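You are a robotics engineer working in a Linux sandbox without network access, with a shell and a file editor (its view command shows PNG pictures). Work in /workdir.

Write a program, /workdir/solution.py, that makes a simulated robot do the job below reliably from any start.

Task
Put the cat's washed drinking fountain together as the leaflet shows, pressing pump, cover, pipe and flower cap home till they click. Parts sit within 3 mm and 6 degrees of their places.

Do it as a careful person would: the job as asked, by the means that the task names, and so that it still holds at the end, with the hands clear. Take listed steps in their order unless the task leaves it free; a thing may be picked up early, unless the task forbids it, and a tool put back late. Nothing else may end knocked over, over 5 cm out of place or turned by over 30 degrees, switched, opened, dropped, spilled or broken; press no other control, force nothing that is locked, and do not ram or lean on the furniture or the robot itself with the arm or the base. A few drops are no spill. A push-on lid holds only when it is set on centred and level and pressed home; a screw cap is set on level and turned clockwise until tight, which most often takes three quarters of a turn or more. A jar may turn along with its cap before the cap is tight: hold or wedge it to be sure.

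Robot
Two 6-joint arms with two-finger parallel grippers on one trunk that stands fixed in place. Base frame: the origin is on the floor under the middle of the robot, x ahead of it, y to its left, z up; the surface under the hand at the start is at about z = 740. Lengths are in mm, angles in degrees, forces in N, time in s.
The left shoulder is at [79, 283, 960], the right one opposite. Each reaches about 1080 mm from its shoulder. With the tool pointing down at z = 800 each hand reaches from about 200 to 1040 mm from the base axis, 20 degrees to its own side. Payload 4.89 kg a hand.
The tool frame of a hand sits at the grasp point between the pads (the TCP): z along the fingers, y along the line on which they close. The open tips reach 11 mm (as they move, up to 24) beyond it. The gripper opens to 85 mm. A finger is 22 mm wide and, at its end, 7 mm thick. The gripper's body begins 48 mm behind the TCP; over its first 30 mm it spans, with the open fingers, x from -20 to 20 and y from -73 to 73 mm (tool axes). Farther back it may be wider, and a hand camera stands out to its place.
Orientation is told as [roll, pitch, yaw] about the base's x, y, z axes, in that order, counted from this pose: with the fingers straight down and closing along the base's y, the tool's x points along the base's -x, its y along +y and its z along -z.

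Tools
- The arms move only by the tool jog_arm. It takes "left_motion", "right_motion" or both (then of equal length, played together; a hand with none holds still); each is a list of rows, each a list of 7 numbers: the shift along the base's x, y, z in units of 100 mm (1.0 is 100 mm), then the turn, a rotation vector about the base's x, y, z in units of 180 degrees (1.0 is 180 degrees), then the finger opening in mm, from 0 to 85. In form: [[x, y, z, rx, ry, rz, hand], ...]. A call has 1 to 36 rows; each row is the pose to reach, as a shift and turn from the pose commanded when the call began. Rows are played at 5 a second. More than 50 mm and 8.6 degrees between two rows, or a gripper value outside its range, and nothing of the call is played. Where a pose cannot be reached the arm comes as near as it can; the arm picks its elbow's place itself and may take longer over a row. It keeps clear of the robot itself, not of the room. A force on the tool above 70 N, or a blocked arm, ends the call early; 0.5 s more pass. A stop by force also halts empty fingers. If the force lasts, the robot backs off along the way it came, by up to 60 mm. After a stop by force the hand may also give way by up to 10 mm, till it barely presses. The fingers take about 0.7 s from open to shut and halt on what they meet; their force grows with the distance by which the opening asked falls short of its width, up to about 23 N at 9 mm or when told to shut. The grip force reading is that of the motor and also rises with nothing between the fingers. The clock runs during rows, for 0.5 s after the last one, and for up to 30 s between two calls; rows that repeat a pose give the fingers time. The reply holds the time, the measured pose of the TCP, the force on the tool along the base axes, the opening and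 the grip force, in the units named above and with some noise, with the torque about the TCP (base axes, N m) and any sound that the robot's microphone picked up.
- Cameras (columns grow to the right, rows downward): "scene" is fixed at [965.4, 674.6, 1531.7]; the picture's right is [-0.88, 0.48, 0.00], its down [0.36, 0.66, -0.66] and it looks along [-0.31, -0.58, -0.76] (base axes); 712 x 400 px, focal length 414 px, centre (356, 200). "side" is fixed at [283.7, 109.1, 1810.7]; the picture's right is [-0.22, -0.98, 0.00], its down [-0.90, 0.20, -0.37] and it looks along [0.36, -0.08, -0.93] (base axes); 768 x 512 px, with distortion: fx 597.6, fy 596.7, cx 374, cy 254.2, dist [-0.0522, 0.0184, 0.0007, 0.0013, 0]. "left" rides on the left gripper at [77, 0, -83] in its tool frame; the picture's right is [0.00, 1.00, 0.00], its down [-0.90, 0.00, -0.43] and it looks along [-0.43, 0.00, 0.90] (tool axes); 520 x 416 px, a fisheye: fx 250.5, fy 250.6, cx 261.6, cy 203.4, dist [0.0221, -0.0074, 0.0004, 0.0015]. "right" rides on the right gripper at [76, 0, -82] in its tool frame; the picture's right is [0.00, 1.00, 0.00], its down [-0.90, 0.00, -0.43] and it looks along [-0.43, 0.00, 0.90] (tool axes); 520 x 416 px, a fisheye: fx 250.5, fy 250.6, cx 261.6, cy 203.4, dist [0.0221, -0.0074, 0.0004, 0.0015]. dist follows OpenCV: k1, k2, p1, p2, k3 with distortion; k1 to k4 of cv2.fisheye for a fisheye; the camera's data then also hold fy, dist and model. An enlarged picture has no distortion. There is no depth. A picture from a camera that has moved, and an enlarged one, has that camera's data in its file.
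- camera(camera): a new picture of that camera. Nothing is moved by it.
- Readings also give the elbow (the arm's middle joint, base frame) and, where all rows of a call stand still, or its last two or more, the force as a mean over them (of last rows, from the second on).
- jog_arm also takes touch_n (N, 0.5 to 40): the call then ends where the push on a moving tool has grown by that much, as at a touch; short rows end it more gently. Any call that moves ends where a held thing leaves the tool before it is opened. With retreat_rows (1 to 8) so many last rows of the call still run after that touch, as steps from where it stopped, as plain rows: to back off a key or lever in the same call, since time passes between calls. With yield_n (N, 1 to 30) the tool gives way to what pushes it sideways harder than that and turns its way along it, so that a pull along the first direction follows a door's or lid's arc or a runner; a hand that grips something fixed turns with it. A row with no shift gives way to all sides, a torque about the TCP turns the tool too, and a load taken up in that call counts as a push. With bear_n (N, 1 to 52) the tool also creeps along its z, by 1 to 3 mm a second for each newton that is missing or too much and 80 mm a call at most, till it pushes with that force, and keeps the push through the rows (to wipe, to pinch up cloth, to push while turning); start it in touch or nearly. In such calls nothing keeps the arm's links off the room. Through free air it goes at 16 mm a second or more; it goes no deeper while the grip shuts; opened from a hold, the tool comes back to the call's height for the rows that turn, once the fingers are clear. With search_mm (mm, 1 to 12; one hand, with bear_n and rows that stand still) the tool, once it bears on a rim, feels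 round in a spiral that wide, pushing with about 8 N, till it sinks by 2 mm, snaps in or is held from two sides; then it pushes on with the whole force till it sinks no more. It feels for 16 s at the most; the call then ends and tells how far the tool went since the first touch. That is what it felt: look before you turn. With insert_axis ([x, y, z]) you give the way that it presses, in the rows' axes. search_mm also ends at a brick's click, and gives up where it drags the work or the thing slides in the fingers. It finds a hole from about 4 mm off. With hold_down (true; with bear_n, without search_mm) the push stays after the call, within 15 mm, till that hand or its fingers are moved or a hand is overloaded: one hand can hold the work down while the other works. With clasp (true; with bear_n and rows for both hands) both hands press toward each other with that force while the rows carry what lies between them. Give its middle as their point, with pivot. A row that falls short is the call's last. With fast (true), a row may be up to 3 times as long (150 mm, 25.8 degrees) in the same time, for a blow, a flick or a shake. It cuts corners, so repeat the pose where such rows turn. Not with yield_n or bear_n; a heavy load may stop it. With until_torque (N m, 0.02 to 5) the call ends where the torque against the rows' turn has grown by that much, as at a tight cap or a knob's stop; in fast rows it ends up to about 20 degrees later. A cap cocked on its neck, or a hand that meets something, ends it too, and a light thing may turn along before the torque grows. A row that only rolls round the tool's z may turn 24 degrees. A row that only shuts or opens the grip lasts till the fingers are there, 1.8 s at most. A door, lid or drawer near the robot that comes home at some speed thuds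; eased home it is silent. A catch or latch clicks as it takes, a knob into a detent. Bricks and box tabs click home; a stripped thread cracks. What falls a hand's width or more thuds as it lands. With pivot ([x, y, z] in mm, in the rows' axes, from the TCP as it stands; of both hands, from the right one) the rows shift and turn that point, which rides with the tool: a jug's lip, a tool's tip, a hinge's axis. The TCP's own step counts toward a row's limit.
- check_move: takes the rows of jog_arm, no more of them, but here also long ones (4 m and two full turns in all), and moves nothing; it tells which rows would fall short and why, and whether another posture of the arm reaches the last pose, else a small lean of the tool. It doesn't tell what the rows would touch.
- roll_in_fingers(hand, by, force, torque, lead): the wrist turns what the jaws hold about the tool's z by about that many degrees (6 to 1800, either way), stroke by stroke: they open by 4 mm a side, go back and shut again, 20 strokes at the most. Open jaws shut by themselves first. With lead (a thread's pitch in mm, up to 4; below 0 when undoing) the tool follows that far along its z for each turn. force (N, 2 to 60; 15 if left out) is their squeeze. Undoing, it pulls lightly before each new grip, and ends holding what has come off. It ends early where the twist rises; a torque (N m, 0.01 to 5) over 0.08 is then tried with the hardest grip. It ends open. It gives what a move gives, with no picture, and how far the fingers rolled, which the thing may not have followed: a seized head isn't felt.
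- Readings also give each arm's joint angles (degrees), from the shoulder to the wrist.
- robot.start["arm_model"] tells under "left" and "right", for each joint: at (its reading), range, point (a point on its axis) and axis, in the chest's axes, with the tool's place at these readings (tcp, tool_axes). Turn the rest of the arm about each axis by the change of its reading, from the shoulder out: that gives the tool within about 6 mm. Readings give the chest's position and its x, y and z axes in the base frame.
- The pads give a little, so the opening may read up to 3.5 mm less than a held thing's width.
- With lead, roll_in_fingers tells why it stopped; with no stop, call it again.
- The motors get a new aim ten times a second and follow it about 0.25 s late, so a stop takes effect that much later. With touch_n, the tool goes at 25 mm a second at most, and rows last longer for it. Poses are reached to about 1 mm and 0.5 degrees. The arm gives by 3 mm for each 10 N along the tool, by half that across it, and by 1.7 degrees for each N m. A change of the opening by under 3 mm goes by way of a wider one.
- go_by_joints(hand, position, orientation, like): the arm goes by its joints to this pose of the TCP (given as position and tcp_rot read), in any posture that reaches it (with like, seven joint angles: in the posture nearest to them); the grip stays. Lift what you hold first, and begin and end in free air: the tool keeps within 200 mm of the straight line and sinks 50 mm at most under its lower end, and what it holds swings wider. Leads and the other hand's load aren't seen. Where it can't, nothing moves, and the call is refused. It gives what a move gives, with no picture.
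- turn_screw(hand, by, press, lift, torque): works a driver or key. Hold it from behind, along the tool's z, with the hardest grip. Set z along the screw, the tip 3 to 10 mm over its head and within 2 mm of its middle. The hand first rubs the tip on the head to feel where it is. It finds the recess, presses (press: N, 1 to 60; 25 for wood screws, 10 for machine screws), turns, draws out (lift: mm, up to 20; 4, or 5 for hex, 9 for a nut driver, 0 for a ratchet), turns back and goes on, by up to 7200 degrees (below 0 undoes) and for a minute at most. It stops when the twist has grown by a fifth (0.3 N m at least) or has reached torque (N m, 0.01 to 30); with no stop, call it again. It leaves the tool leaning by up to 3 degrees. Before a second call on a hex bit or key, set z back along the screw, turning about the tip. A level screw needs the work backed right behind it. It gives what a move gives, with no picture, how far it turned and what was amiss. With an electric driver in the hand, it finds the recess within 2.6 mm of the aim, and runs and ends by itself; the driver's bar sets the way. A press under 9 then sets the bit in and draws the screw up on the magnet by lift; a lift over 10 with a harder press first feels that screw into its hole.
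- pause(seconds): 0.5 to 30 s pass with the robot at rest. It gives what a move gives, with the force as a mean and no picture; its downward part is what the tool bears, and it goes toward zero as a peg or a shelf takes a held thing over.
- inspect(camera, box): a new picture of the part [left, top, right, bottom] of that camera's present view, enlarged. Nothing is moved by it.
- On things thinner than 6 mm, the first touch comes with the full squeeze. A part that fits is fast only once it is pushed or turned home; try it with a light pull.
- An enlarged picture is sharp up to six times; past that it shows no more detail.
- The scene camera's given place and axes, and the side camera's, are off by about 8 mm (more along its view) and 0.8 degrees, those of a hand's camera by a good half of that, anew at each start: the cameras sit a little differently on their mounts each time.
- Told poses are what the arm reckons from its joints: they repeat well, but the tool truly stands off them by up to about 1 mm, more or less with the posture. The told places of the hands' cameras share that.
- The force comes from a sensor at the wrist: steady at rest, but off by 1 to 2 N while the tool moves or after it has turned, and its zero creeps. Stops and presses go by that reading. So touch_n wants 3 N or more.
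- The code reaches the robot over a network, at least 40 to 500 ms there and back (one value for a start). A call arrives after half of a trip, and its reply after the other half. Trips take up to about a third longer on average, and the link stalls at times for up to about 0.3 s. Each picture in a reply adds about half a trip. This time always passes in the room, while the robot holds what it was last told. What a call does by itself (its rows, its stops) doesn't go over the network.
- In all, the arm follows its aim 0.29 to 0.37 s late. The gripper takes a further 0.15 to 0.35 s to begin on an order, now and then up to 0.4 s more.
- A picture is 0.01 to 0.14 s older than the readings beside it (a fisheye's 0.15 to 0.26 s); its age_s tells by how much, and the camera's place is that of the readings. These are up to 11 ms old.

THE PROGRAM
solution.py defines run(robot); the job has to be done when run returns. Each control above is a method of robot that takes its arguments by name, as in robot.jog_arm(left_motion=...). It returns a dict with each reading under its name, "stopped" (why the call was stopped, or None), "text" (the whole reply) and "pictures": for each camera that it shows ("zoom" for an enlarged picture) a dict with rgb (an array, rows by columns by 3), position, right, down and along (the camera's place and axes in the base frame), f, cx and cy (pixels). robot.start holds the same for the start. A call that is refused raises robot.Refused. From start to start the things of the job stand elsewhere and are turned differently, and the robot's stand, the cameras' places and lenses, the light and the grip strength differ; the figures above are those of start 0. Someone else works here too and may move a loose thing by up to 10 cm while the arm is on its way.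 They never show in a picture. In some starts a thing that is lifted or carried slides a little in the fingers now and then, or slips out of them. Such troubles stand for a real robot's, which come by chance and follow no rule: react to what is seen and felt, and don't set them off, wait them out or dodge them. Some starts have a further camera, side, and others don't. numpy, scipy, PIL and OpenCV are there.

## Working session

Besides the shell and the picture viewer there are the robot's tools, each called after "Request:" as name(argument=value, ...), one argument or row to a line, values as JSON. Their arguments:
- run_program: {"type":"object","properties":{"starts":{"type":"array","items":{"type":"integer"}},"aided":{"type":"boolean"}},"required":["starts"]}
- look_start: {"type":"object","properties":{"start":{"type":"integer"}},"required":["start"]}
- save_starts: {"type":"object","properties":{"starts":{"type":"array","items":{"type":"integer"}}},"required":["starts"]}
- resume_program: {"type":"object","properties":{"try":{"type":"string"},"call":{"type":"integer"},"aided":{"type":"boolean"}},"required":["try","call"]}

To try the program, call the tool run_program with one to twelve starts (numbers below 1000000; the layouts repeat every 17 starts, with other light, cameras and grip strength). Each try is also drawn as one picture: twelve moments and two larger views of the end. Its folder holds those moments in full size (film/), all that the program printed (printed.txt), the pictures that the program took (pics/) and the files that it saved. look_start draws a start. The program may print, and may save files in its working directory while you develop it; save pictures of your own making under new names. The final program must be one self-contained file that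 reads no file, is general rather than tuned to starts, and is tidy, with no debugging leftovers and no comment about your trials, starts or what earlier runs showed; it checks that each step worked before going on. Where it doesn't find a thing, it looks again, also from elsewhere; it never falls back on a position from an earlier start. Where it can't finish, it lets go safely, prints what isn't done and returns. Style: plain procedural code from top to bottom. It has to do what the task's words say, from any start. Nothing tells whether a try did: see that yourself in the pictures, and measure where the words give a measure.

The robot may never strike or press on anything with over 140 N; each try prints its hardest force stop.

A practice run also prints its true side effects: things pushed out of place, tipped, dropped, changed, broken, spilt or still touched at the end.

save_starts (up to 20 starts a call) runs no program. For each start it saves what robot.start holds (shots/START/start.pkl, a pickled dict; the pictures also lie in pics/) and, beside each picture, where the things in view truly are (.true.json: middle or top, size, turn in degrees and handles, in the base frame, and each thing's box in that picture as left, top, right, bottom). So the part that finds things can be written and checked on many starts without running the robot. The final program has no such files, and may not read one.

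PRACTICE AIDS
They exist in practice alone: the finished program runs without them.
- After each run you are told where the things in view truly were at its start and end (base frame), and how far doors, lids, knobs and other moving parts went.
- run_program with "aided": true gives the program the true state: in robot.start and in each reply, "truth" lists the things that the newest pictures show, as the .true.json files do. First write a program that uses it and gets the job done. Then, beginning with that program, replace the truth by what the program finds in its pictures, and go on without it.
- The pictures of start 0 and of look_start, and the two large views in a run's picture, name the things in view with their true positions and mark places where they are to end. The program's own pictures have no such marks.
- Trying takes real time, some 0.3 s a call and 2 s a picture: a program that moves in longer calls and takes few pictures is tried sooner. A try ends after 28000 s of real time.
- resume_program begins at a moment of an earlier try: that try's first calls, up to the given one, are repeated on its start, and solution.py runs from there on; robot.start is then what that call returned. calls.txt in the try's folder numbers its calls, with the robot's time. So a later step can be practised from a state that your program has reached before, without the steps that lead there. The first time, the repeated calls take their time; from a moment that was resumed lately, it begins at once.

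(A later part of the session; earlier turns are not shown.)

Request:
run_program(
  starts=[136,137,138,139,140,4117,5230,6347,7462,8575,9688,20001],
)

```text
start 136: the program ran to its end; ended at 850 s after 577 calls; force stops 0; side effects: none; picture: runs/056_start136/film.png
truly, at the start (base frame, mm): pump impeller middle [651.0, 184.0, 765.0], turned 81.0 degrees; foam sleeve middle [440.0, -43.0, 767.0], turned -100.0 degrees; filter tray middle [858.0, 95.0, 761.0], turned 159.0 degrees; carbon filter pod middle [677.0, 252.0, 755.0], turned 39.0 degrees; carbon filter pod middle [839.0, 392.0, 747.0], turned -130.0 degrees; carbon filter pod middle [325.0, -157.0, 759.0], turned 143.0 degrees; fountain lid middle [541.0, -202.0, 765.0], turned -135.0 degrees; leaf collar middle [916.0, 287.0, 756.0], turned 65.0 degrees; petal ring middle [399.0, -277.0, 759.0], turned -99.0 degrees; pump motor middle [711.0, 162.0, 765.0], turned -83.0 degrees; pump cover middle [536.0, 102.0, 762.0], turned 146.0 degrees; riser pipe middle [398.0, -119.0, 794.0], turned -135.0 degrees; flower cap middle [618.0, 130.0, 760.0], turned 47.0 degrees; fountain bowl middle [684.0, -55.0, 788.0], turned -135.0 degrees; fountain parts board middle [647.0, -18.0, 754.0], turned -135.0 degrees
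truly, at the end (base frame, mm): pump impeller middle [683.0, -55.0, 779.0], turned 60.0 degrees; foam sleeve middle [683.0, -55.0, 777.0], turned -85.0 degrees; filter tray middle [683.0, -55.0, 813.0], turned 105.0 degrees; carbon filter pod middle [695.0, -10.0, 814.0], turned -22.0 degrees; carbon filter pod middle [639.0, -67.0, 814.0], turned -161.0 degrees; carbon filter pod middle [716.0, -87.0, 814.0], turned 172.0 degrees; fountain lid middle [684.0, -55.0, 831.0], turned -120.0 degrees; leaf collar middle [681.0, -48.0, 851.0], turned 107.0 degrees; petal ring middle [683.0, -55.0, 865.0], turned -75.0 degrees; pump motor middle [683.0, -55.0, 771.0], turned -97.0 degrees; pump cover middle [683.0, -55.0, 794.0], turned 129.0 degrees; riser pipe middle [683.0, -55.0, 838.0], turned -120.0 degrees; flower cap middle [684.0, -55.0, 881.0], turned 14.0 degrees
The fountain is put together.

start 137: the program ran to its end; ended at 996 s after 602 calls; force stops 0; side effects: none; picture: runs/056_start137/film.png
truly, at the start (base frame, mm): pump impeller middle [666.0, 35.0, 765.0], turned 16.0 degrees; foam sleeve middle [590.0, -3.0, 767.0], turned -16.0 degrees; filter tray middle [861.0, -19.0, 761.0], turned -135.0 degrees; carbon filter pod middle [1010.0, 163.0, 747.0], turned 126.0 degrees; carbon filter pod middle [910.0, 214.0, 758.0], turned -48.0 degrees; carbon filter pod middle [389.0, -205.0, 759.0], turned 43.0 degrees; fountain lid middle [590.0, -303.0, 765.0], turned -40.0 degrees; leaf collar middle [713.0, 129.0, 759.0], turned 78.0 degrees; petal ring middle [412.0, -376.0, 759.0], turned -114.0 degrees; pump motor middle [854.0, 282.0, 759.0], turned -20.0 degrees; pump cover middle [434.0, -137.0, 761.0], turned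 67.0 degrees; riser pipe middle [433.0, -225.0, 794.0], turned -135.0 degrees; flower cap middle [769.0, 195.0, 754.0], turned 151.0 degrees; fountain bowl middle [719.0, -161.0, 788.0], turned -135.0 degrees; fountain parts board middle [682.0, -124.0, 754.0], turned -135.0 degrees
truly, at the end (base frame, mm): pump impeller middle [719.0, -161.0, 779.0], turned 3.0 degrees; foam sleeve middle [719.0, -161.0, 777.0], turned -30.0 degrees; filter tray middle [719.0, -161.0, 813.0], turned -135.0 degrees; carbon filter pod middle [752.0, -193.0, 814.0], turned 71.0 degrees; carbon filter pod middle [732.0, -116.0, 814.0], turned -127.0 degrees; carbon filter pod middle [675.0, -172.0, 814.0], turned 44.0 degrees; fountain lid middle [720.0, -161.0, 831.0], turned -30.0 degrees; leaf collar middle [717.0, -153.0, 851.0], turned 105.0 degrees; petal ring middle [719.0, -161.0, 865.0], turned -75.0 degrees; pump motor middle [719.0, -161.0, 771.0], turned -60.0 degrees; pump cover middle [719.0, -161.0, 794.0], turned 100.0 degrees; riser pipe middle [719.0, -161.0, 838.0], turned -135.0 degrees; flower cap middle [719.0, -161.0, 881.0], turned 1.0 degrees
The fountain is put together.

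start 138: the program ran to its end; ended at 840 s after 575 calls; force stops 0; side effects: none; picture: runs/056_start138/film.png
truly, at the start (base frame, mm): pump impeller middle [853.0, 288.0, 753.0], turned 145.0 degrees; foam sleeve middle [463.0, -76.0, 767.0], turned 68.0 degrees; filter tray middle [825.0, 16.0, 761.0], turned -135.0 degrees; carbon filter pod middle [781.0, 212.0, 759.0], turned 139.0 degrees; carbon filter pod middle [987.0, 186.0, 747.0], turned -168.0 degrees; carbon filter pod middle [315.0, -224.0, 759.0], turned 71.0 degrees; fountain lid middle [541.0, -272.0, 765.0], turned -135.0 degrees; leaf collar middle [886.0, 215.0, 759.0], turned 137.0 degrees; petal ring middle [437.0, -399.0, 759.0], turned -164.0 degrees; pump motor middle [682.0, 136.0, 765.0], turned 50.0 degrees; pump cover middle [520.0, -23.0, 765.0], turned 117.0 degrees; riser pipe middle [398.0, -189.0, 794.0], turned -135.0 degrees; flower cap middle [565.0, 46.0, 760.0], turned -58.0 degrees; fountain bowl middle [684.0, -125.0, 788.0], turned -135.0 degrees; fountain parts board middle [647.0, -89.0, 754.0], turned -135.0 degrees
truly, at the end (base frame, mm): pump impeller middle [684.0, -125.0, 779.0], turned 117.0 degrees; foam sleeve middle [685.0, -125.0, 777.0], turned 82.0 degrees; filter tray middle [684.0, -125.0, 813.0], turned -135.0 degrees; carbon filter pod middle [640.0, -138.0, 814.0], turned 122.0 degrees; carbon filter pod middle [696.0, -81.0, 814.0], turned 133.0 degrees; carbon filter pod middle [717.0, -158.0, 814.0], turned 162.0 degrees; fountain lid middle [684.0, -126.0, 831.0], turned -120.0 degrees; leaf collar middle [681.0, -117.0, 851.0], turned 105.0 degrees; petal ring middle [684.0, -125.0, 865.0], turned -135.0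 degrees; pump motor middle [684.0, -125.0, 771.0], turned 35.0 degrees; pump cover middle [684.0, -125.0, 794.0], turned 118.0 degrees; riser pipe middle [684.0, -125.0, 838.0], turned -120.0 degrees; flower cap middle [684.0, -125.0, 881.0], turned -71.0 degrees
The fountain is put together.

start 139: the program ran to its end; ended at 1041 s after 610 calls; force stops 0; side effects: none; picture: runs/056_start139/film.png
truly, at the start (base frame, mm): pump impeller middle [410.0, 566.0, 765.0], turned -112.0 degrees; foam sleeve middle [555.0, -88.0, 767.0], turned 123.0 degrees; filter tray middle [522.0, 495.0, 761.0], turned -90.0 degrees; carbon filter pod middle [307.0, 327.0, 756.0], turned 119.0 degrees; carbon filter pod middle [345.0, 619.0, 759.0], turned -129.0 degrees; carbon filter pod middle [330.0, -6.0, 759.0], turned 123.0 degrees; fountain lid middle [525.0, 90.0, 765.0], turned -90.0 degrees; leaf collar middle [447.0, 724.0, 751.0], turned 78.0 degrees; petal ring middle [462.0, -57.0, 759.0], turned -90.0 degrees; pump motor middle [397.0, 503.0, 765.0], turned -101.0 degrees; pump cover middle [401.0, 209.0, 765.0], turned -11.0 degrees; riser pipe middle [365.0, 47.0, 794.0], turned -90.0 degrees; flower cap middle [390.0, 405.0, 760.0], turned 138.0 degrees; fountain bowl middle [522.0, 295.0, 788.0], turned -90.0 degrees; cat fountain leaflet middle [808.0, 236.0, 873.0], turned -90.0 degrees; fountain parts board middle [470.0, 295.0, 754.0], turned -90.0 degrees
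truly, at the end (base frame, mm): pump impeller middle [522.0, 295.0, 779.0], turned -164.0 degrees; foam sleeve middle [523.0, 295.0, 777.0], turned 154.0 degrees; filter tray middle [523.0, 295.0, 813.0], turned -90.0 degrees; carbon filter pod middle [499.0, 335.0, 814.0], turned -97.0 degrees; carbon filter pod middle [500.0, 256.0, 814.0], turned -146.0 degrees; carbon filter pod middle [569.0, 295.0, 814.0], turned 169.0 degrees; fountain lid middle [522.0, 296.0, 831.0], turned -60.0 degrees; leaf collar middle [529.0, 299.0, 851.0], turned 27.0 degrees; petal ring middle [522.0, 295.0, 865.0], turned -30.0 degrees; pump motor middle [522.0, 295.0, 771.0], turned -131.0 degrees; pump cover middle [522.0, 295.0, 794.0], turned 3.0 degrees; riser pipe middle [522.0, 295.0, 838.0], turned -60.0 degrees; flower cap middle [522.0, 295.0, 881.0], turned 140.0 degrees; fountain bowl middle [522.0, 295.0, 788.0], turned -90.0 degrees; fountain parts board middle [470.0, 295.0, 754.0], turned -90.0 degrees
Setback: the impeller isn't where it was
The fountain is put together.

start 140: the program ran to its end; ended at 1221 s after 631 calls; force stops 0; side effects: none; picture: runs/056_start140/film.png
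truly, at the start (base frame, mm): pump impeller middle [519.0, -57.0, 753.0], turned 144.0 degrees; foam sleeve middle [496.0, -425.0, 767.0], turned -153.0 degrees; filter tray middle [861.0, -19.0, 761.0], turned -135.0 degrees; carbon filter pod middle [661.0, 32.0, 759.0], turned 83.0 degrees; carbon filter pod middle [976.0, 89.0, 759.0], turned 47.0 degrees; carbon filter pod middle [314.0, -288.0, 759.0], turned -43.0 degrees; fountain lid middle [549.0, -284.0, 765.0], turned -134.0 degrees; leaf collar middle [913.0, 236.0, 753.0], turned 92.0 degrees; petal ring middle [428.0, -367.0, 759.0], turned -135.0 degrees; pump motor middle [809.0, 126.0, 765.0], turned 145.0 degrees; pump cover middle [575.0, 6.0, 761.0], turned -25.0 degrees; riser pipe middle [433.0, -225.0, 794.0], turned -135.0 degrees; flower cap middle [493.0, -169.0, 760.0], turned -142.0 degrees; fountain bowl middle [719.0, -161.0, 788.0], turned -135.0 degrees; cat fountain leaflet middle [817.0, -407.0, 873.0], turned -131.0 degrees; fountain parts board middle [682.0, -124.0, 754.0], turned -135.0 degrees
truly, at the end (base frame, mm): pump impeller middle [719.0, -160.0, 779.0], turned 150.0 degrees; foam sleeve middle [719.0, -160.0, 777.0], turned -122.0 degrees; filter tray middle [719.0, -160.0, 813.0], turned -135.0 degrees; carbon filter pod middle [674.0, -172.0, 814.0], turned 71.0 degrees; carbon filter pod middle [752.0, -192.0, 814.0], turned -17.0 degrees; carbon filter pod middle [731.0, -116.0, 814.0], turned -42.0 degrees; fountain lid middle [720.0, -160.0, 831.0], turned -120.0 degrees; leaf collar middle [728.0, -162.0, 851.0], turned -14.0 degrees; petal ring middle [720.0, -161.0, 865.0], turned -135.0 degrees; pump motor middle [719.0, -160.0, 771.0], turned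 126.0 degrees; pump cover middle [719.0, -160.0, 794.0], turned 125.0 degrees; riser pipe middle [719.0, -160.0, 838.0], turned -135.0 degrees; flower cap middle [719.0, -160.0, 881.0], turned -127.0 degrees
Setback: the left arm was stopped: stopped in row 18 (left hand): the held thing left the tool; the commanded pose is now the measured one
The fountain is put together.

start 4117: the program ran to its end; ended at 1105 s after 579 calls; force stops 0; side effects: none; picture: runs/056_start4117/film.png
truly, at the start (base frame, mm): pump impeller middle [410.0, 566.0, 765.0], turned -112.0 degrees; foam sleeve middle [555.0, -88.0, 767.0], turned 123.0 degrees; filter tray middle [522.0, 495.0, 761.0], turned -90.0 degrees; carbon filter pod middle [307.0, 327.0, 756.0], turned 119.0 degrees; carbon filter pod middle [345.0, 619.0, 759.0], turned -129.0 degrees; carbon filter pod middle [330.0, -6.0, 759.0], turned 123.0 degrees; fountain lid middle [525.0, 90.0, 765.0], turned -90.0 degrees; leaf collar middle [447.0, 724.0, 751.0], turned 78.0 degrees; petal ring middle [462.0, -57.0, 759.0], turned -90.0 degrees; pump motor middle [397.0, 503.0, 765.0], turned -101.0 degrees; pump cover middle [401.0, 209.0, 765.0], turned -11.0 degrees; riser pipe middle [365.0, 47.0, 794.0], turned -90.0 degrees; flower cap middle [390.0, 405.0, 760.0], turned 138.0 degrees; fountain bowl middle [522.0, 295.0, 788.0], turned -90.0 degrees; cat fountain leaflet middle [808.0, 236.0, 873.0], turned -90.0 degrees; fountain parts board middle [470.0, 295.0, 754.0], turned -90.0 degrees
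truly, at the end (base frame, mm): pump impeller middle [523.0, 295.0, 779.0], turned -147.0 degrees; foam sleeve middle [523.0, 294.0, 777.0], turned 154.0 degrees; filter tray middle [523.0, 294.0, 813.0], turned -90.0 degrees; carbon filter pod middle [499.0, 255.0, 814.0], turned 29.0 degrees; carbon filter pod middle [501.0, 335.0, 814.0], turned 126.0 degrees; carbon filter pod middle [569.0, 294.0, 814.0], turned 169.0 degrees; fountain lid middle [523.0, 295.0, 831.0], turned -75.0 degrees; leaf collar middle [530.0, 298.0, 851.0], turned 28.0 degrees; petal ring middle [522.0, 294.0, 865.0], turned -30.0 degrees; pump motor middle [522.0, 295.0, 771.0], turned -131.0 degrees; pump cover middle [522.0, 295.0, 794.0], turned 4.0 degrees; riser pipe middle [522.0, 295.0, 838.0], turned -60.0 degrees; flower cap middle [522.0, 295.0, 881.0], turned 93.0 degrees; fountain bowl middle [522.0, 295.0, 788.0], turned -90.0 degrees; fountain parts board middle [470.0, 295.0, 754.0], turned -90.0 degrees
The fountain is put together.

start 5230: the program ran to its end; ended at 1685 s after 447 calls; force stops 0; side effects: fountain pump on the floor; picture: runs/056_start5230/film.png
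truly, at the start (base frame, mm): pump impeller middle [724.0, 247.0, 765.0], turned 155.0 degrees; foam sleeve middle [472.0, -288.0, 767.0], turned -135.0 degrees; filter tray middle [920.0, 128.0, 761.0], turned 42.0 degrees; carbon filter pod middle [607.0, 181.0, 755.0], turned 38.0 degrees; carbon filter pod middle [796.0, 345.0, 759.0], turned 115.0 degrees; carbon filter pod middle [599.0, 44.0, 759.0], turned 139.0 degrees; fountain lid middle [576.0, -166.0, 765.0], turned -135.0 degrees; leaf collar middle [1017.0, 238.0, 759.0], turned 109.0 degrees; petal ring middle [399.0, -192.0, 759.0], turned -19.0 degrees; pump motor middle [840.0, 409.0, 761.0], turned 142.0 degrees; pump cover middle [539.0, 6.0, 765.0], turned 30.0 degrees; riser pipe middle [433.0, -83.0, 794.0], turned -135.0 degrees; flower cap middle [496.0, 78.0, 748.0], turned 156.0 degrees; fountain bowl middle [719.0, -19.0, 788.0], turned -135.0 degrees; fountain parts board middle [682.0, 18.0, 754.0], turned -135.0 degrees
truly, at the end (base frame, mm): pump impeller middle [724.0, 247.0, 765.0], turned 155.0 degrees; foam sleeve middle [472.0, -288.0, 767.0], turned -135.0 degrees; filter tray middle [920.0, 128.0, 761.0], turned 42.0 degrees; carbon filter pod middle [607.0, 181.0, 755.0], turned 38.0 degrees; carbon filter pod middle [796.0, 345.0, 759.0], turned 115.0 degrees; carbon filter pod middle [599.0, 44.0, 759.0], turned 139.0 degrees; fountain lid middle [576.0, -166.0, 765.0], turned -135.0 degrees; leaf collar middle [1017.0, 238.0, 759.0], turned 109.0 degrees; petal ring middle [399.0, -192.0, 759.0], turned -19.0 degrees; pump motor middle [827.0, 299.0, 13.0], turned 119.0 degrees; pump cover middle [539.0, 6.0, 765.0], turned 30.0 degrees; riser pipe middle [433.0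, -83.0, 794.0], turned -135.0 degrees; flower cap middle [496.0, 78.0, 748.0], turned 156.0 degrees
Setback: the left arm was stopped: stopped in row 4 (left hand): the held thing left the tool; the commanded pose is now the measured one
Setback: the motor wasn't found
Setback: the motor wasn't found
Setback: the motor wasn't found
Setback: the motor wasn't found
Setback: the motor wasn't found
Setback: the motor wasn't found
Setback: the motor wasn't found
Setback: the motor wasn't found
Setback: the motor wasn't found
Setback: the motor wasn't found
Setback: the motor wasn't found
Not done: put in the motor, put in the impeller, put in the cover, put in the sleeve, put in the pipe, put in the tray, put in the pod, put in the pod, put in the pod, put in the lid, put in the collar, put in the ring, put in the cap

start 6347: the program ran to its end; ended at 967 s after 632 calls; force stops 0; side effects: none; picture: runs/056_start6347/film.png
truly, at the start (base frame, mm): pump impeller middle [557.0, 50.0, 753.0], turned 78.0 degrees; foam sleeve middle [409.0, -95.0, 765.0], turned -115.0 degrees; filter tray middle [825.0, 16.0, 761.0], turned -135.0 degrees; carbon filter pod middle [970.0, 201.0, 747.0], turned 58.0 degrees; carbon filter pod middle [601.0, 103.0, 755.0], turned 63.0 degrees; carbon filter pod middle [308.0, -291.0, 759.0], turned 119.0 degrees; fountain lid middle [543.0, -256.0, 765.0], turned -129.0 degrees; leaf collar middle [736.0, 122.0, 759.0], turned 47.0 degrees; petal ring middle [427.0, -369.0, 759.0], turned -65.0 degrees; pump motor middle [576.0, -44.0, 765.0], turned -114.0 degrees; pump cover middle [503.0, -68.0, 765.0], turned -180.0 degrees; riser pipe middle [398.0, -189.0, 794.0], turned -135.0 degrees; flower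 cap middle [781.0, 216.0, 760.0], turned 106.0 degrees; fountain bowl middle [684.0, -125.0, 788.0], turned -135.0 degrees; fountain parts board middle [647.0, -89.0, 754.0], turned -135.0 degrees; cat fountain leaflet middle [851.0, -335.0, 873.0], turned -139.0 degrees
truly, at the end (base frame, mm): pump impeller middle [683.0, -125.0, 779.0], turned 72.0 degrees; foam sleeve middle [684.0, -125.0, 777.0], turned -98.0 degrees; filter tray middle [684.0, -124.0, 813.0], turned -135.0 degrees; carbon filter pod middle [716.0, -156.0, 814.0], turned 32.0 degrees; carbon filter pod middle [639.0, -136.0, 814.0], turned 64.0 degrees; carbon filter pod middle [696.0, -80.0, 814.0], turned 180.0 degrees; fountain lid middle [684.0, -125.0, 831.0], turned -120.0 degrees; leaf collar middle [691.0, -127.0, 851.0], turned -15.0 degrees; petal ring middle [683.0, -125.0, 865.0], turned -75.0 degrees; pump motor middle [684.0, -125.0, 771.0], turned -114.0 degrees; pump cover middle [684.0, -125.0, 794.0], turned -180.0 degrees; riser pipe middle [684.0, -125.0, 838.0], turned -120.0 degrees; flower cap middle [684.0, -125.0, 881.0], turned 73.0 degrees
Setback: the pod isn't in its place
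The fountain is put together.

start 7462: the program ran to its end; ended at 1111 s after 657 calls; force stops 0; side effects: none; picture: runs/056_start7462/film.png
truly, at the start (base frame, mm): pump impeller middle [471.0, -106.0, 753.0], turned 155.0 degrees; foam sleeve middle [576.0, -101.0, 767.0], turned 106.0 degrees; filter tray middle [942.0, -28.0, 761.0], turned -45.0 degrees; carbon filter pod middle [1006.0, 131.0, 755.0], turned 129.0 degrees; carbon filter pod middle [816.0, 28.0, 759.0], turned 5.0 degrees; carbon filter pod middle [348.0, -280.0, 759.0], turned -169.0 degrees; fountain lid middle [576.0, -308.0, 765.0], turned -135.0 degrees; leaf collar middle [953.0, 215.0, 751.0], turned 96.0 degrees; petal ring middle [428.0, -367.0, 759.0], turned -135.0 degrees; pump motor middle [749.0, 181.0, 760.0], turned 173.0 degrees; pump cover middle [684.0, 13.0, 765.0], turned -144.0 degrees; riser pipe middle [433.0, -225.0, 794.0], turned -135.0 degrees; flower cap middle [628.0, -13.0, 760.0], turned -39.0 degrees; fountain bowl middle [719.0, -161.0, 788.0], turned -135.0 degrees; fountain parts board middle [682.0, -124.0, 754.0], turned -135.0 degrees; cat fountain leaflet middle [849.0, -379.0, 873.0], turned -127.0 degrees
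truly, at the end (base frame, mm): pump impeller middle [719.0, -160.0, 779.0], turned 163.0 degrees; foam sleeve middle [719.0, -161.0, 777.0], turned 105.0 degrees; filter tray middle [719.0, -160.0, 813.0], turned -15.0 degrees; carbon filter pod middle [752.0, -192.0, 814.0], turned 70.0 degrees; carbon filter pod middle [675.0, -172.0, 814.0], turned 20.0 degrees; carbon filter pod middle [731.0, -116.0, 814.0], turned -153.0 degrees; fountain lid middle [719.0, -161.0, 831.0], turned -134.0 degrees; leaf collar middle [716.0, -152.0, 851.0], turned 105.0 degrees; petal ring middle [718.0, -161.0, 865.0], turned -135.0 degrees; pump motor middle [719.0, -160.0, 771.0], turned 145.0 degrees; pump cover middle [719.0, -160.0, 794.0], turned -144.0 degrees; riser pipe middle [719.0, -160.0, 838.0], turned -135.0 degrees; flower cap middle [719.0, -160.0, 881.0], turned -52.0 degrees
Setback: the tray has slipped
The fountain is put together.

start 8575: the program ran to its end; ended at 955 s after 627 calls; force stops 0; side effects: none; picture: runs/056_start8575/film.png
truly, at the start (base frame, mm): pump impeller middle [603.0, 36.0, 749.0], turned 65.0 degrees; foam sleeve middle [481.0, -115.0, 767.0], turned 159.0 degrees; filter tray middle [790.0, -90.0, 761.0], turned -135.0 degrees; carbon filter pod middle [689.0, -1.0, 759.0], turned -163.0 degrees; carbon filter pod middle [585.0, -76.0, 759.0], turned 152.0 degrees; carbon filter pod middle [332.0, -405.0, 759.0], turned -159.0 degrees; fountain lid middle [506.0, -378.0, 765.0], turned -135.0 degrees; leaf collar middle [912.0, 4.0, 759.0], turned -75.0 degrees; petal ring middle [404.0, -510.0, 759.0], turned 34.0 degrees; pump motor middle [841.0, 85.0, 765.0], turned -117.0 degrees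; pump cover middle [231.0, -323.0, 753.0], turned -60.0 degrees; riser pipe middle [362.0, -295.0, 794.0], turned -135.0 degrees; flower cap middle [548.0, -155.0, 760.0], turned 142.0 degrees; cat fountain leaflet middle [817.0, -451.0, 873.0], turned -134.0 degrees; fountain bowl middle [648.0, -231.0, 788.0], turned -135.0 degrees; fountain parts board middle [612.0, -195.0, 754.0], turned -135.0 degrees
truly, at the end (base frame, mm): pump impeller middle [649.0, -231.0, 779.0], turned 28.0 degrees; foam sleeve middle [650.0, -231.0, 777.0], turned 144.0 degrees; filter tray middle [649.0, -231.0, 813.0], turned -135.0 degrees; carbon filter pod middle [682.0, -263.0, 814.0], turned 152.0 degrees; carbon filter pod middle [605.0, -243.0, 814.0], turned 138.0 degrees; carbon filter pod middle [662.0, -187.0, 814.0], turned -115.0 degrees; fountain lid middle [650.0, -232.0, 831.0], turned -120.0 degrees; leaf collar middle [643.0, -237.0, 851.0], turned -135.0 degrees; petal ring middle [649.0, -231.0, 865.0], turned 45.0 degrees; pump motor middle [649.0, -231.0, 771.0], turned -146.0 degrees; pump cover middle [649.0, -231.0, 794.0], turned -45.0 degrees; riser pipe middle [649.0, -231.0, 838.0], turned -135.0 degrees; flower cap middle [648.0, -231.0, 881.0], turned 128.0 degrees
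Setback: the impeller wasn't found
The fountain is put together.

start 9688: the program ran to its end; ended at 931 s after 583 calls; force stops 0; side effects: none; picture: runs/056_start9688/film.png
truly, at the start (base frame, mm): pump impeller middle [542.0, 85.0, 765.0], turned -172.0 degrees; foam sleeve middle [395.0, -76.0, 767.0], turned 27.0 degrees; filter tray middle [805.0, 39.0, 761.0], turned -143.0 degrees; carbon filter pod middle [845.0, 324.0, 747.0], turned -100.0 degrees; carbon filter pod middle [471.0, 52.0, 754.0], turned 131.0 degrees; carbon filter pod middle [250.0, -231.0, 759.0], turned 53.0 degrees; fountain lid middle [506.0, -237.0, 765.0], turned -135.0 degrees; leaf collar middle [781.0, 242.0, 759.0], turned 150.0 degrees; petal ring middle [400.0, -371.0, 759.0], turned 178.0 degrees; pump motor middle [694.0, 123.0, 765.0], turned -135.0 degrees; pump cover middle [501.0, -18.0, 765.0], turned -138.0 degrees; riser pipe middle [362.0, -154.0, 794.0], turned -135.0 degrees; flower cap middle [592.0, 66.0, 760.0], turned 26.0 degrees; fountain bowl middle [648.0, -90.0, 788.0], turned -135.0 degrees; fountain parts board middle [612.0, -53.0, 754.0], turned -135.0 degrees; cat fountain leaflet middle [885.0, -184.0, 873.0], turned -135.0 degrees
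truly, at the end (base frame, mm): pump impeller middle [648.0, -90.0, 779.0], turned -178.0 degrees; foam sleeve middle [648.0, -91.0, 777.0], turned 41.0 degrees; filter tray middle [649.0, -91.0, 813.0], turned -135.0 degrees; carbon filter pod middle [682.0, -123.0, 814.0], turned -130.0 degrees; carbon filter pod middle [605.0, -102.0, 814.0], turned 147.0 degrees; carbon filter pod middle [661.0, -46.0, 814.0], turned 55.0 degrees; fountain lid middle [649.0, -90.0, 831.0], turned -120.0 degrees; leaf collar middle [647.0, -83.0, 851.0], turned 105.0 degrees; petal ring middle [648.0, -90.0, 865.0], turned -134.0 degrees; pump motor middle [648.0, -90.0, 771.0], turned -149.0 degrees; pump cover middle [648.0, -90.0, 794.0], turned -138.0 degrees; riser pipe middle [648.0, -90.0, 838.0], turned -120.0 degrees; flower cap middle [648.0, -90.0, 881.0], turned 25.0 degrees
The fountain is put together.

start 20001: the program ran to its end; ended at 979 s after 625 calls; force stops 0; side effects: none; picture: runs/056_start20001/film.png
truly, at the start (base frame, mm): pump impeller middle [928.0, 183.0, 765.0], turned -169.0 degrees; foam sleeve middle [491.0, -96.0, 767.0], turned -135.0 degrees; filter tray middle [817.0, 107.0, 761.0], turned -47.0 degrees; carbon filter pod middle [731.0, 206.0, 759.0], turned 34.0 degrees; carbon filter pod middle [1030.0, 198.0, 747.0], turned -176.0 degrees; carbon filter pod middle [327.0, -177.0, 756.0], turned -129.0 degrees; fountain lid middle [576.0, -237.0, 765.0], turned -135.0 degrees; leaf collar middle [896.0, 335.0, 747.0], turned -56.0 degrees; petal ring middle [433.0, -340.0, 759.0], turned -29.0 degrees; pump motor middle [589.0, 61.0, 765.0], turned 25.0 degrees; pump cover middle [388.0, -203.0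, 765.0], turned -29.0 degrees; riser pipe middle [433.0, -154.0, 794.0], turned -135.0 degrees; flower cap middle [627.0, -6.0, 760.0], turned -108.0 degrees; fountain bowl middle [719.0, -90.0, 788.0], turned -135.0 degrees; fountain parts board middle [682.0, -53.0, 754.0], turned -135.0 degrees; cat fountain leaflet middle [817.0, -304.0, 873.0], turned -136.0 degrees
truly, at the end (base frame, mm): pump impeller middle [719.0, -89.0, 779.0], turned 164.0 degrees; foam sleeve middle [720.0, -90.0, 777.0], turned -135.0 degrees; filter tray middle [720.0, -90.0, 813.0], turned -15.0 degrees; carbon filter pod middle [675.0, -101.0, 814.0], turned 19.0 degrees; carbon filter pod middle [752.0, -122.0, 814.0], turned 154.0 degrees; carbon filter pod middle [732.0, -45.0, 814.0], turned -19.0 degrees; fountain lid middle [720.0, -89.0, 831.0], turned -120.0 degrees; leaf collar middle [714.0, -95.0, 851.0], turned -137.0 degrees; petal ring middle [720.0, -90.0, 865.0], turned -15.0 degrees; pump motor middle [719.0, -90.0, 771.0], turned 10.0 degrees; pump cover middle [719.0, -90.0, 794.0], turned 13.0 degrees; riser pipe middle [719.0, -90.0, 838.0], turned -120.0 degrees; flower cap middle [719.0, -90.0, 881.0], turned -94.0 degrees
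Setback: the left arm was stopped: stopped in row 8 (left hand): the held thing left the tool; the commanded pose is now the measured one
The fountain is put together.
```

```bash
cd /workdir; sed -n 34,60p runs/056_start5230/calls.txt; ls runs/056_start5230/film; python - <<'E'
import json,glob,os,numpy as np,cv2
F=sorted(glob.glob('/workdir/runs/056_start5230/pics/*_zoom.json'),key=lambda f:int(os.path.basename(f).split('_')[0]))
ims=[]
for f in F[19:31]:
    p=json.load(open(f)); print(os.path.basename(f),p['position'],p['along'])
    im=cv2.resize(cv2.imread(f[:-5]+'.png'),(300,300),interpolation=cv2.INTER_AREA); cv2.putText(im,os.path.basename(f)[:4],(4,22),0,0.6,(0,0,255),2); ims.append(im)
cv2.imwrite('/workdir/v/a.png',np.vstack([np.hstack(ims[i:i+4]) for i in range(0,12,4)]))
E
```

```text
34 70.9 s inspect
35 71.6 s inspect
36 72.4 s inspect
37 106.3 s jog_arm
38 106.7 s inspect
39 109.9 s jog_arm
40 110.3 s inspect
41 112.6 s jog_arm
42 116.4 s jog_arm
43 119.0 s jog_arm
44 121.1 s jog_arm
45 123.6 s jog_arm
46 126.1 s jog_arm
47 128.2 s jog_arm
48 130.8 s jog_arm
49 134.3 s jog_arm
50 134.8 s inspect
51 135.5 s inspect
52 136.2 s inspect
53 136.8 s inspect
54 140.0 s jog_arm
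55 140.4 s inspect
56 141.2 s inspect
57 141.8 s inspect
58 142.5 s inspect
59 146.6 s jog_arm
60 149.4 s jog_arm
00_0s.png
01_27s.png
02_70s.png
03_126s.png
04_243s.png
05_332s.png
06_494s.png
07_663s.png
08_948s.png
09_1176s.png
10_1543s.png
11_1685s.png
046_zoom.json [559.7, 75.4, 1139.1] [0.3993, -0.1641, -0.902]
049_zoom.json [666.4, 526.7, 976.2] [0.7103, -0.4003, -0.579]
051_zoom.json [720.5, 472.9, 846.2] [0.7128, -0.4085, -0.5702]
065_zoom.json [746.8, 186.6, 1139.3] [0.3624, 0.2336, -0.9023]
066_zoom.json [746.8, 186.7, 1139.4] [0.3626, 0.2335, -0.9022]
067_zoom.json [746.8, 186.7, 1139.3] [0.3626, 0.2336, -0.9022]
068_zoom.json [746.8, 186.7, 1139.3] [0.3626, 0.2336, -0.9022]
070_zoom.json [504.0, 2.3, 1138.9] [0.4249, 0.0845, -0.9013]
071_zoom.json [504.0, 2.3, 1138.9] [0.425, 0.0845, -0.9013]
072_zoom.json [504.0, 2.4, 1138.9] [0.425, 0.0845, -0.9013]
074_zoom.json [504.0, 2.3, 1138.9] [0.425, 0.0845, -0.9013]
078_zoom.json [315.0, -290.0, 1138.4] [0.2874, 0.3248, -0.9011]
```

View /workdir/runs/056_start5230/film.png

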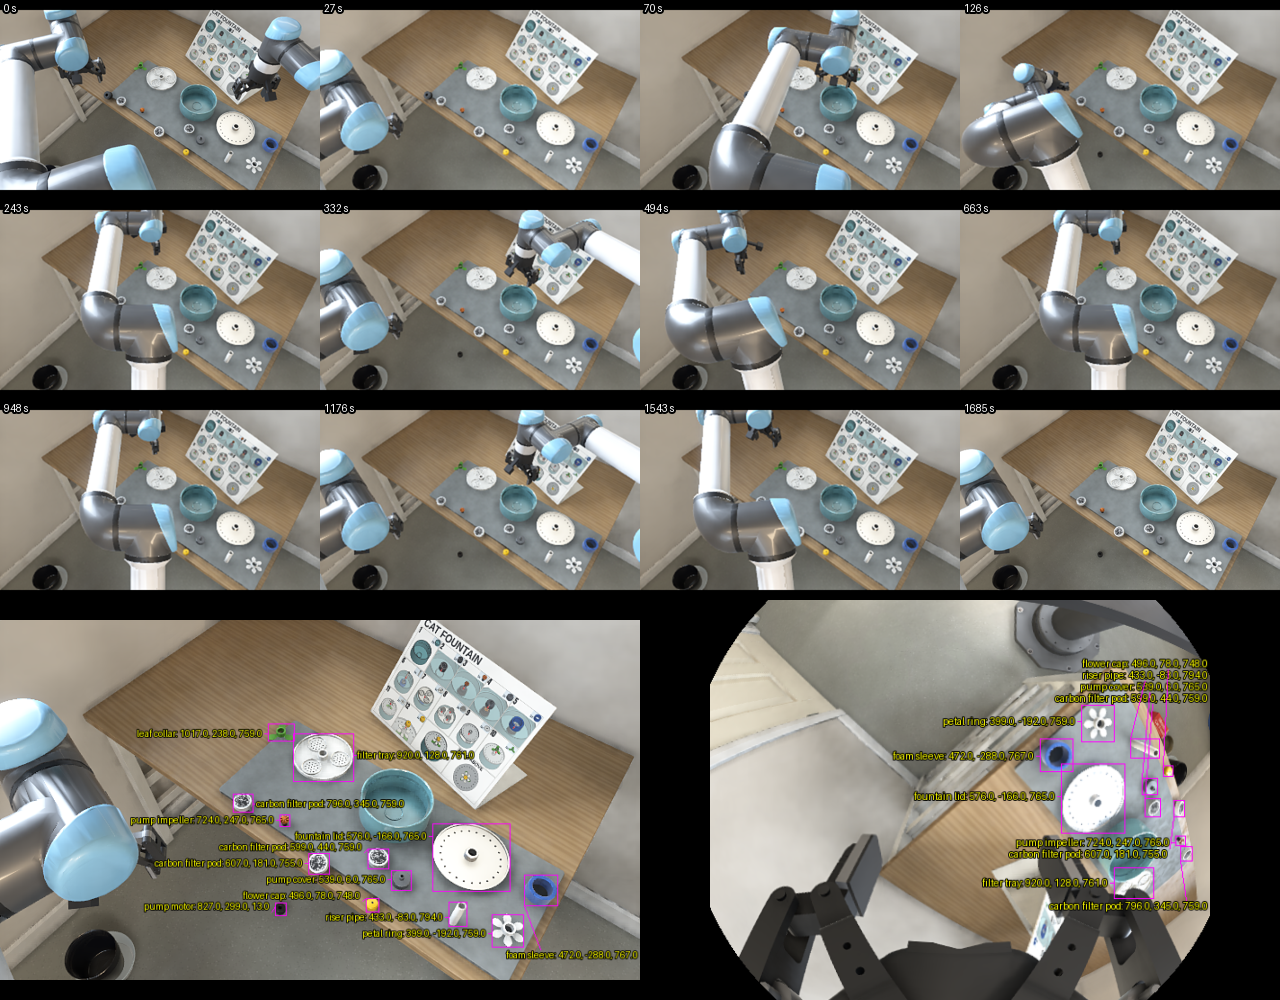

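View /workdir/v/a.png

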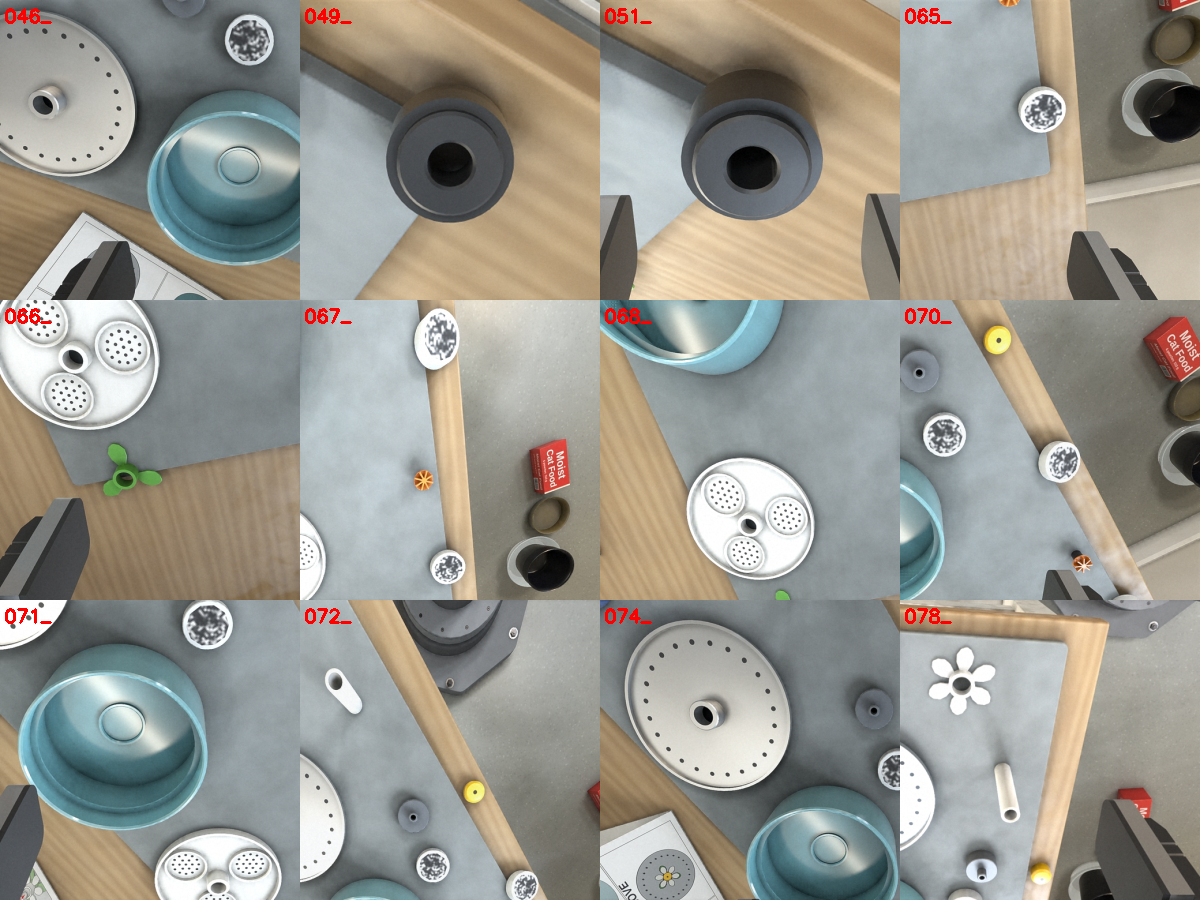

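```bash
cd /workdir; cmp solution.py final_v8.py && echo same; wc -l solution.py; ls; ls src; grep -n "def " src/5_motion.py src/7_work.py
```

```text
same
1904 solution.py
exp
final_v7.py
final_v8.py
pics
runs
shots
solution.py
src
src_v1
src_v2
src_v3
src_v4
src_v5
src_v6
src_v7
src_v8
start0
tools
v
1_geometry.py
2_shapes.py
3_vision.py
4_find.py
5_motion.py
6_plan.py
7_work.py
base.py
collect1.py
collect2.py
hooks.py
src/5_motion.py:8:def new_arm(start, hand):
src/5_motion.py:25:def read_tool(reply, hand):
src/5_motion.py:30:def tool_of(job, hand):
src/5_motion.py:34:def posture(arm, tool):
src/5_motion.py:48:def reaches(arm, tool):
src/5_motion.py:53:def path_between(arm, start, end, pace):
src/5_motion.py:67:def apart(a, b):
src/5_motion.py:72:def listen(job):
src/5_motion.py:82:def jog(job, hand, poses, **limits):
src/5_motion.py:97:def move(job, hand, *stops, pace=47):
src/5_motion.py:117:def set_fingers(job, hand, opening, rows=3):
src/5_motion.py:122:def hand_view(job, hand, picture):
src/5_motion.py:128:def look_wide(job, hand):
src/5_motion.py:132:def look_at(job, hand, point, radius):
src/5_motion.py:144:def vantage(arm, point, distance, yaw=0.0, pitch=0.0, roll=0.0):
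src/5_motion.py:156:def raised(tool):
src/5_motion.py:160:def park(job, hand):
src/5_motion.py:166:def carrying_pose(job, tool):
src/5_motion.py:183:def low_road(job, start, end):
src/5_motion.py:192:def travel(job, hand, goal):
src/5_motion.py:202:def settle(job, hand, goal, point):
src/5_motion.py:215:def slide(job, hand, rise, pace=4.0):
src/5_motion.py:224:def feel_along(job, hand, way, distance, pace, force):
src/5_motion.py:231:def step_to(job, hand, aim):
src/5_motion.py:237:def ease_down(job, hand, steps, force, side_force):
src/5_motion.py:260:def run_down(job, hand, distance):
src/5_motion.py:276:def ease_up(job, hand, steps):
src/7_work.py:5:def nearest_hand(job, point):
src/7_work.py:9:def calibrate(job, hand, bowl):
src/7_work.py:30:def find_board(job, hand, bowl):
src/7_work.py:42:def take_bearings(job):
src/7_work.py:63:def look_over(job, point, yaw):
src/7_work.py:70:def survey(job):
src/7_work.py:92:def two_views(job, point, radius):
src/7_work.py:109:def fallen_near(job, kind, views, point, reach):
src/7_work.py:125:def hunt(job, kind, spots):
src/7_work.py:142:def sight_fountain(job, hand, mate, in_hand=()):
src/7_work.py:146:    def others(kind):
src/7_work.py:176:def follow(tool, old, new):
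src/7_work.py:181:def look_at_loose(job, hand, kind, pose):
src/7_work.py:203:def holds(job, hand, kind):
src/7_work.py:207:def look_in_hand(job):
src/7_work.py:230:def choose_grip(job, kind, poses, seats):
src/7_work.py:239:def take(job, kind, plan):
src/7_work.py:277:def draw_nearer(job, kind, pose):
src/7_work.py:297:def fetch(job, kind, poses, seats):
src/7_work.py:305:def let_go(job):
src/7_work.py:315:def set_aside(job, as_it_hangs=False):
src/7_work.py:357:def pockets(job):
src/7_work.py:361:def seats_for(job, kind):
src/7_work.py:371:def setting_for(tool, held, kind, seat):
src/7_work.py:380:def sighting_pose(job, setting):
src/7_work.py:398:def mouth_for(job, kind, seat):
src/7_work.py:405:def line_up(job, goal, top):
src/7_work.py:421:def thread_on(job, mouth):
src/7_work.py:447:def put_in(job):
src/7_work.py:472:def check_placed(job, kind, home, drop):
src/7_work.py:498:def press_home(job, kind):
src/7_work.py:525:def unfastened(job):
src/7_work.py:529:def still_to_do(job):
src/7_work.py:534:def back_off(job):
src/7_work.py:546:def next_step(job):
src/7_work.py:572:def run(robot):
```

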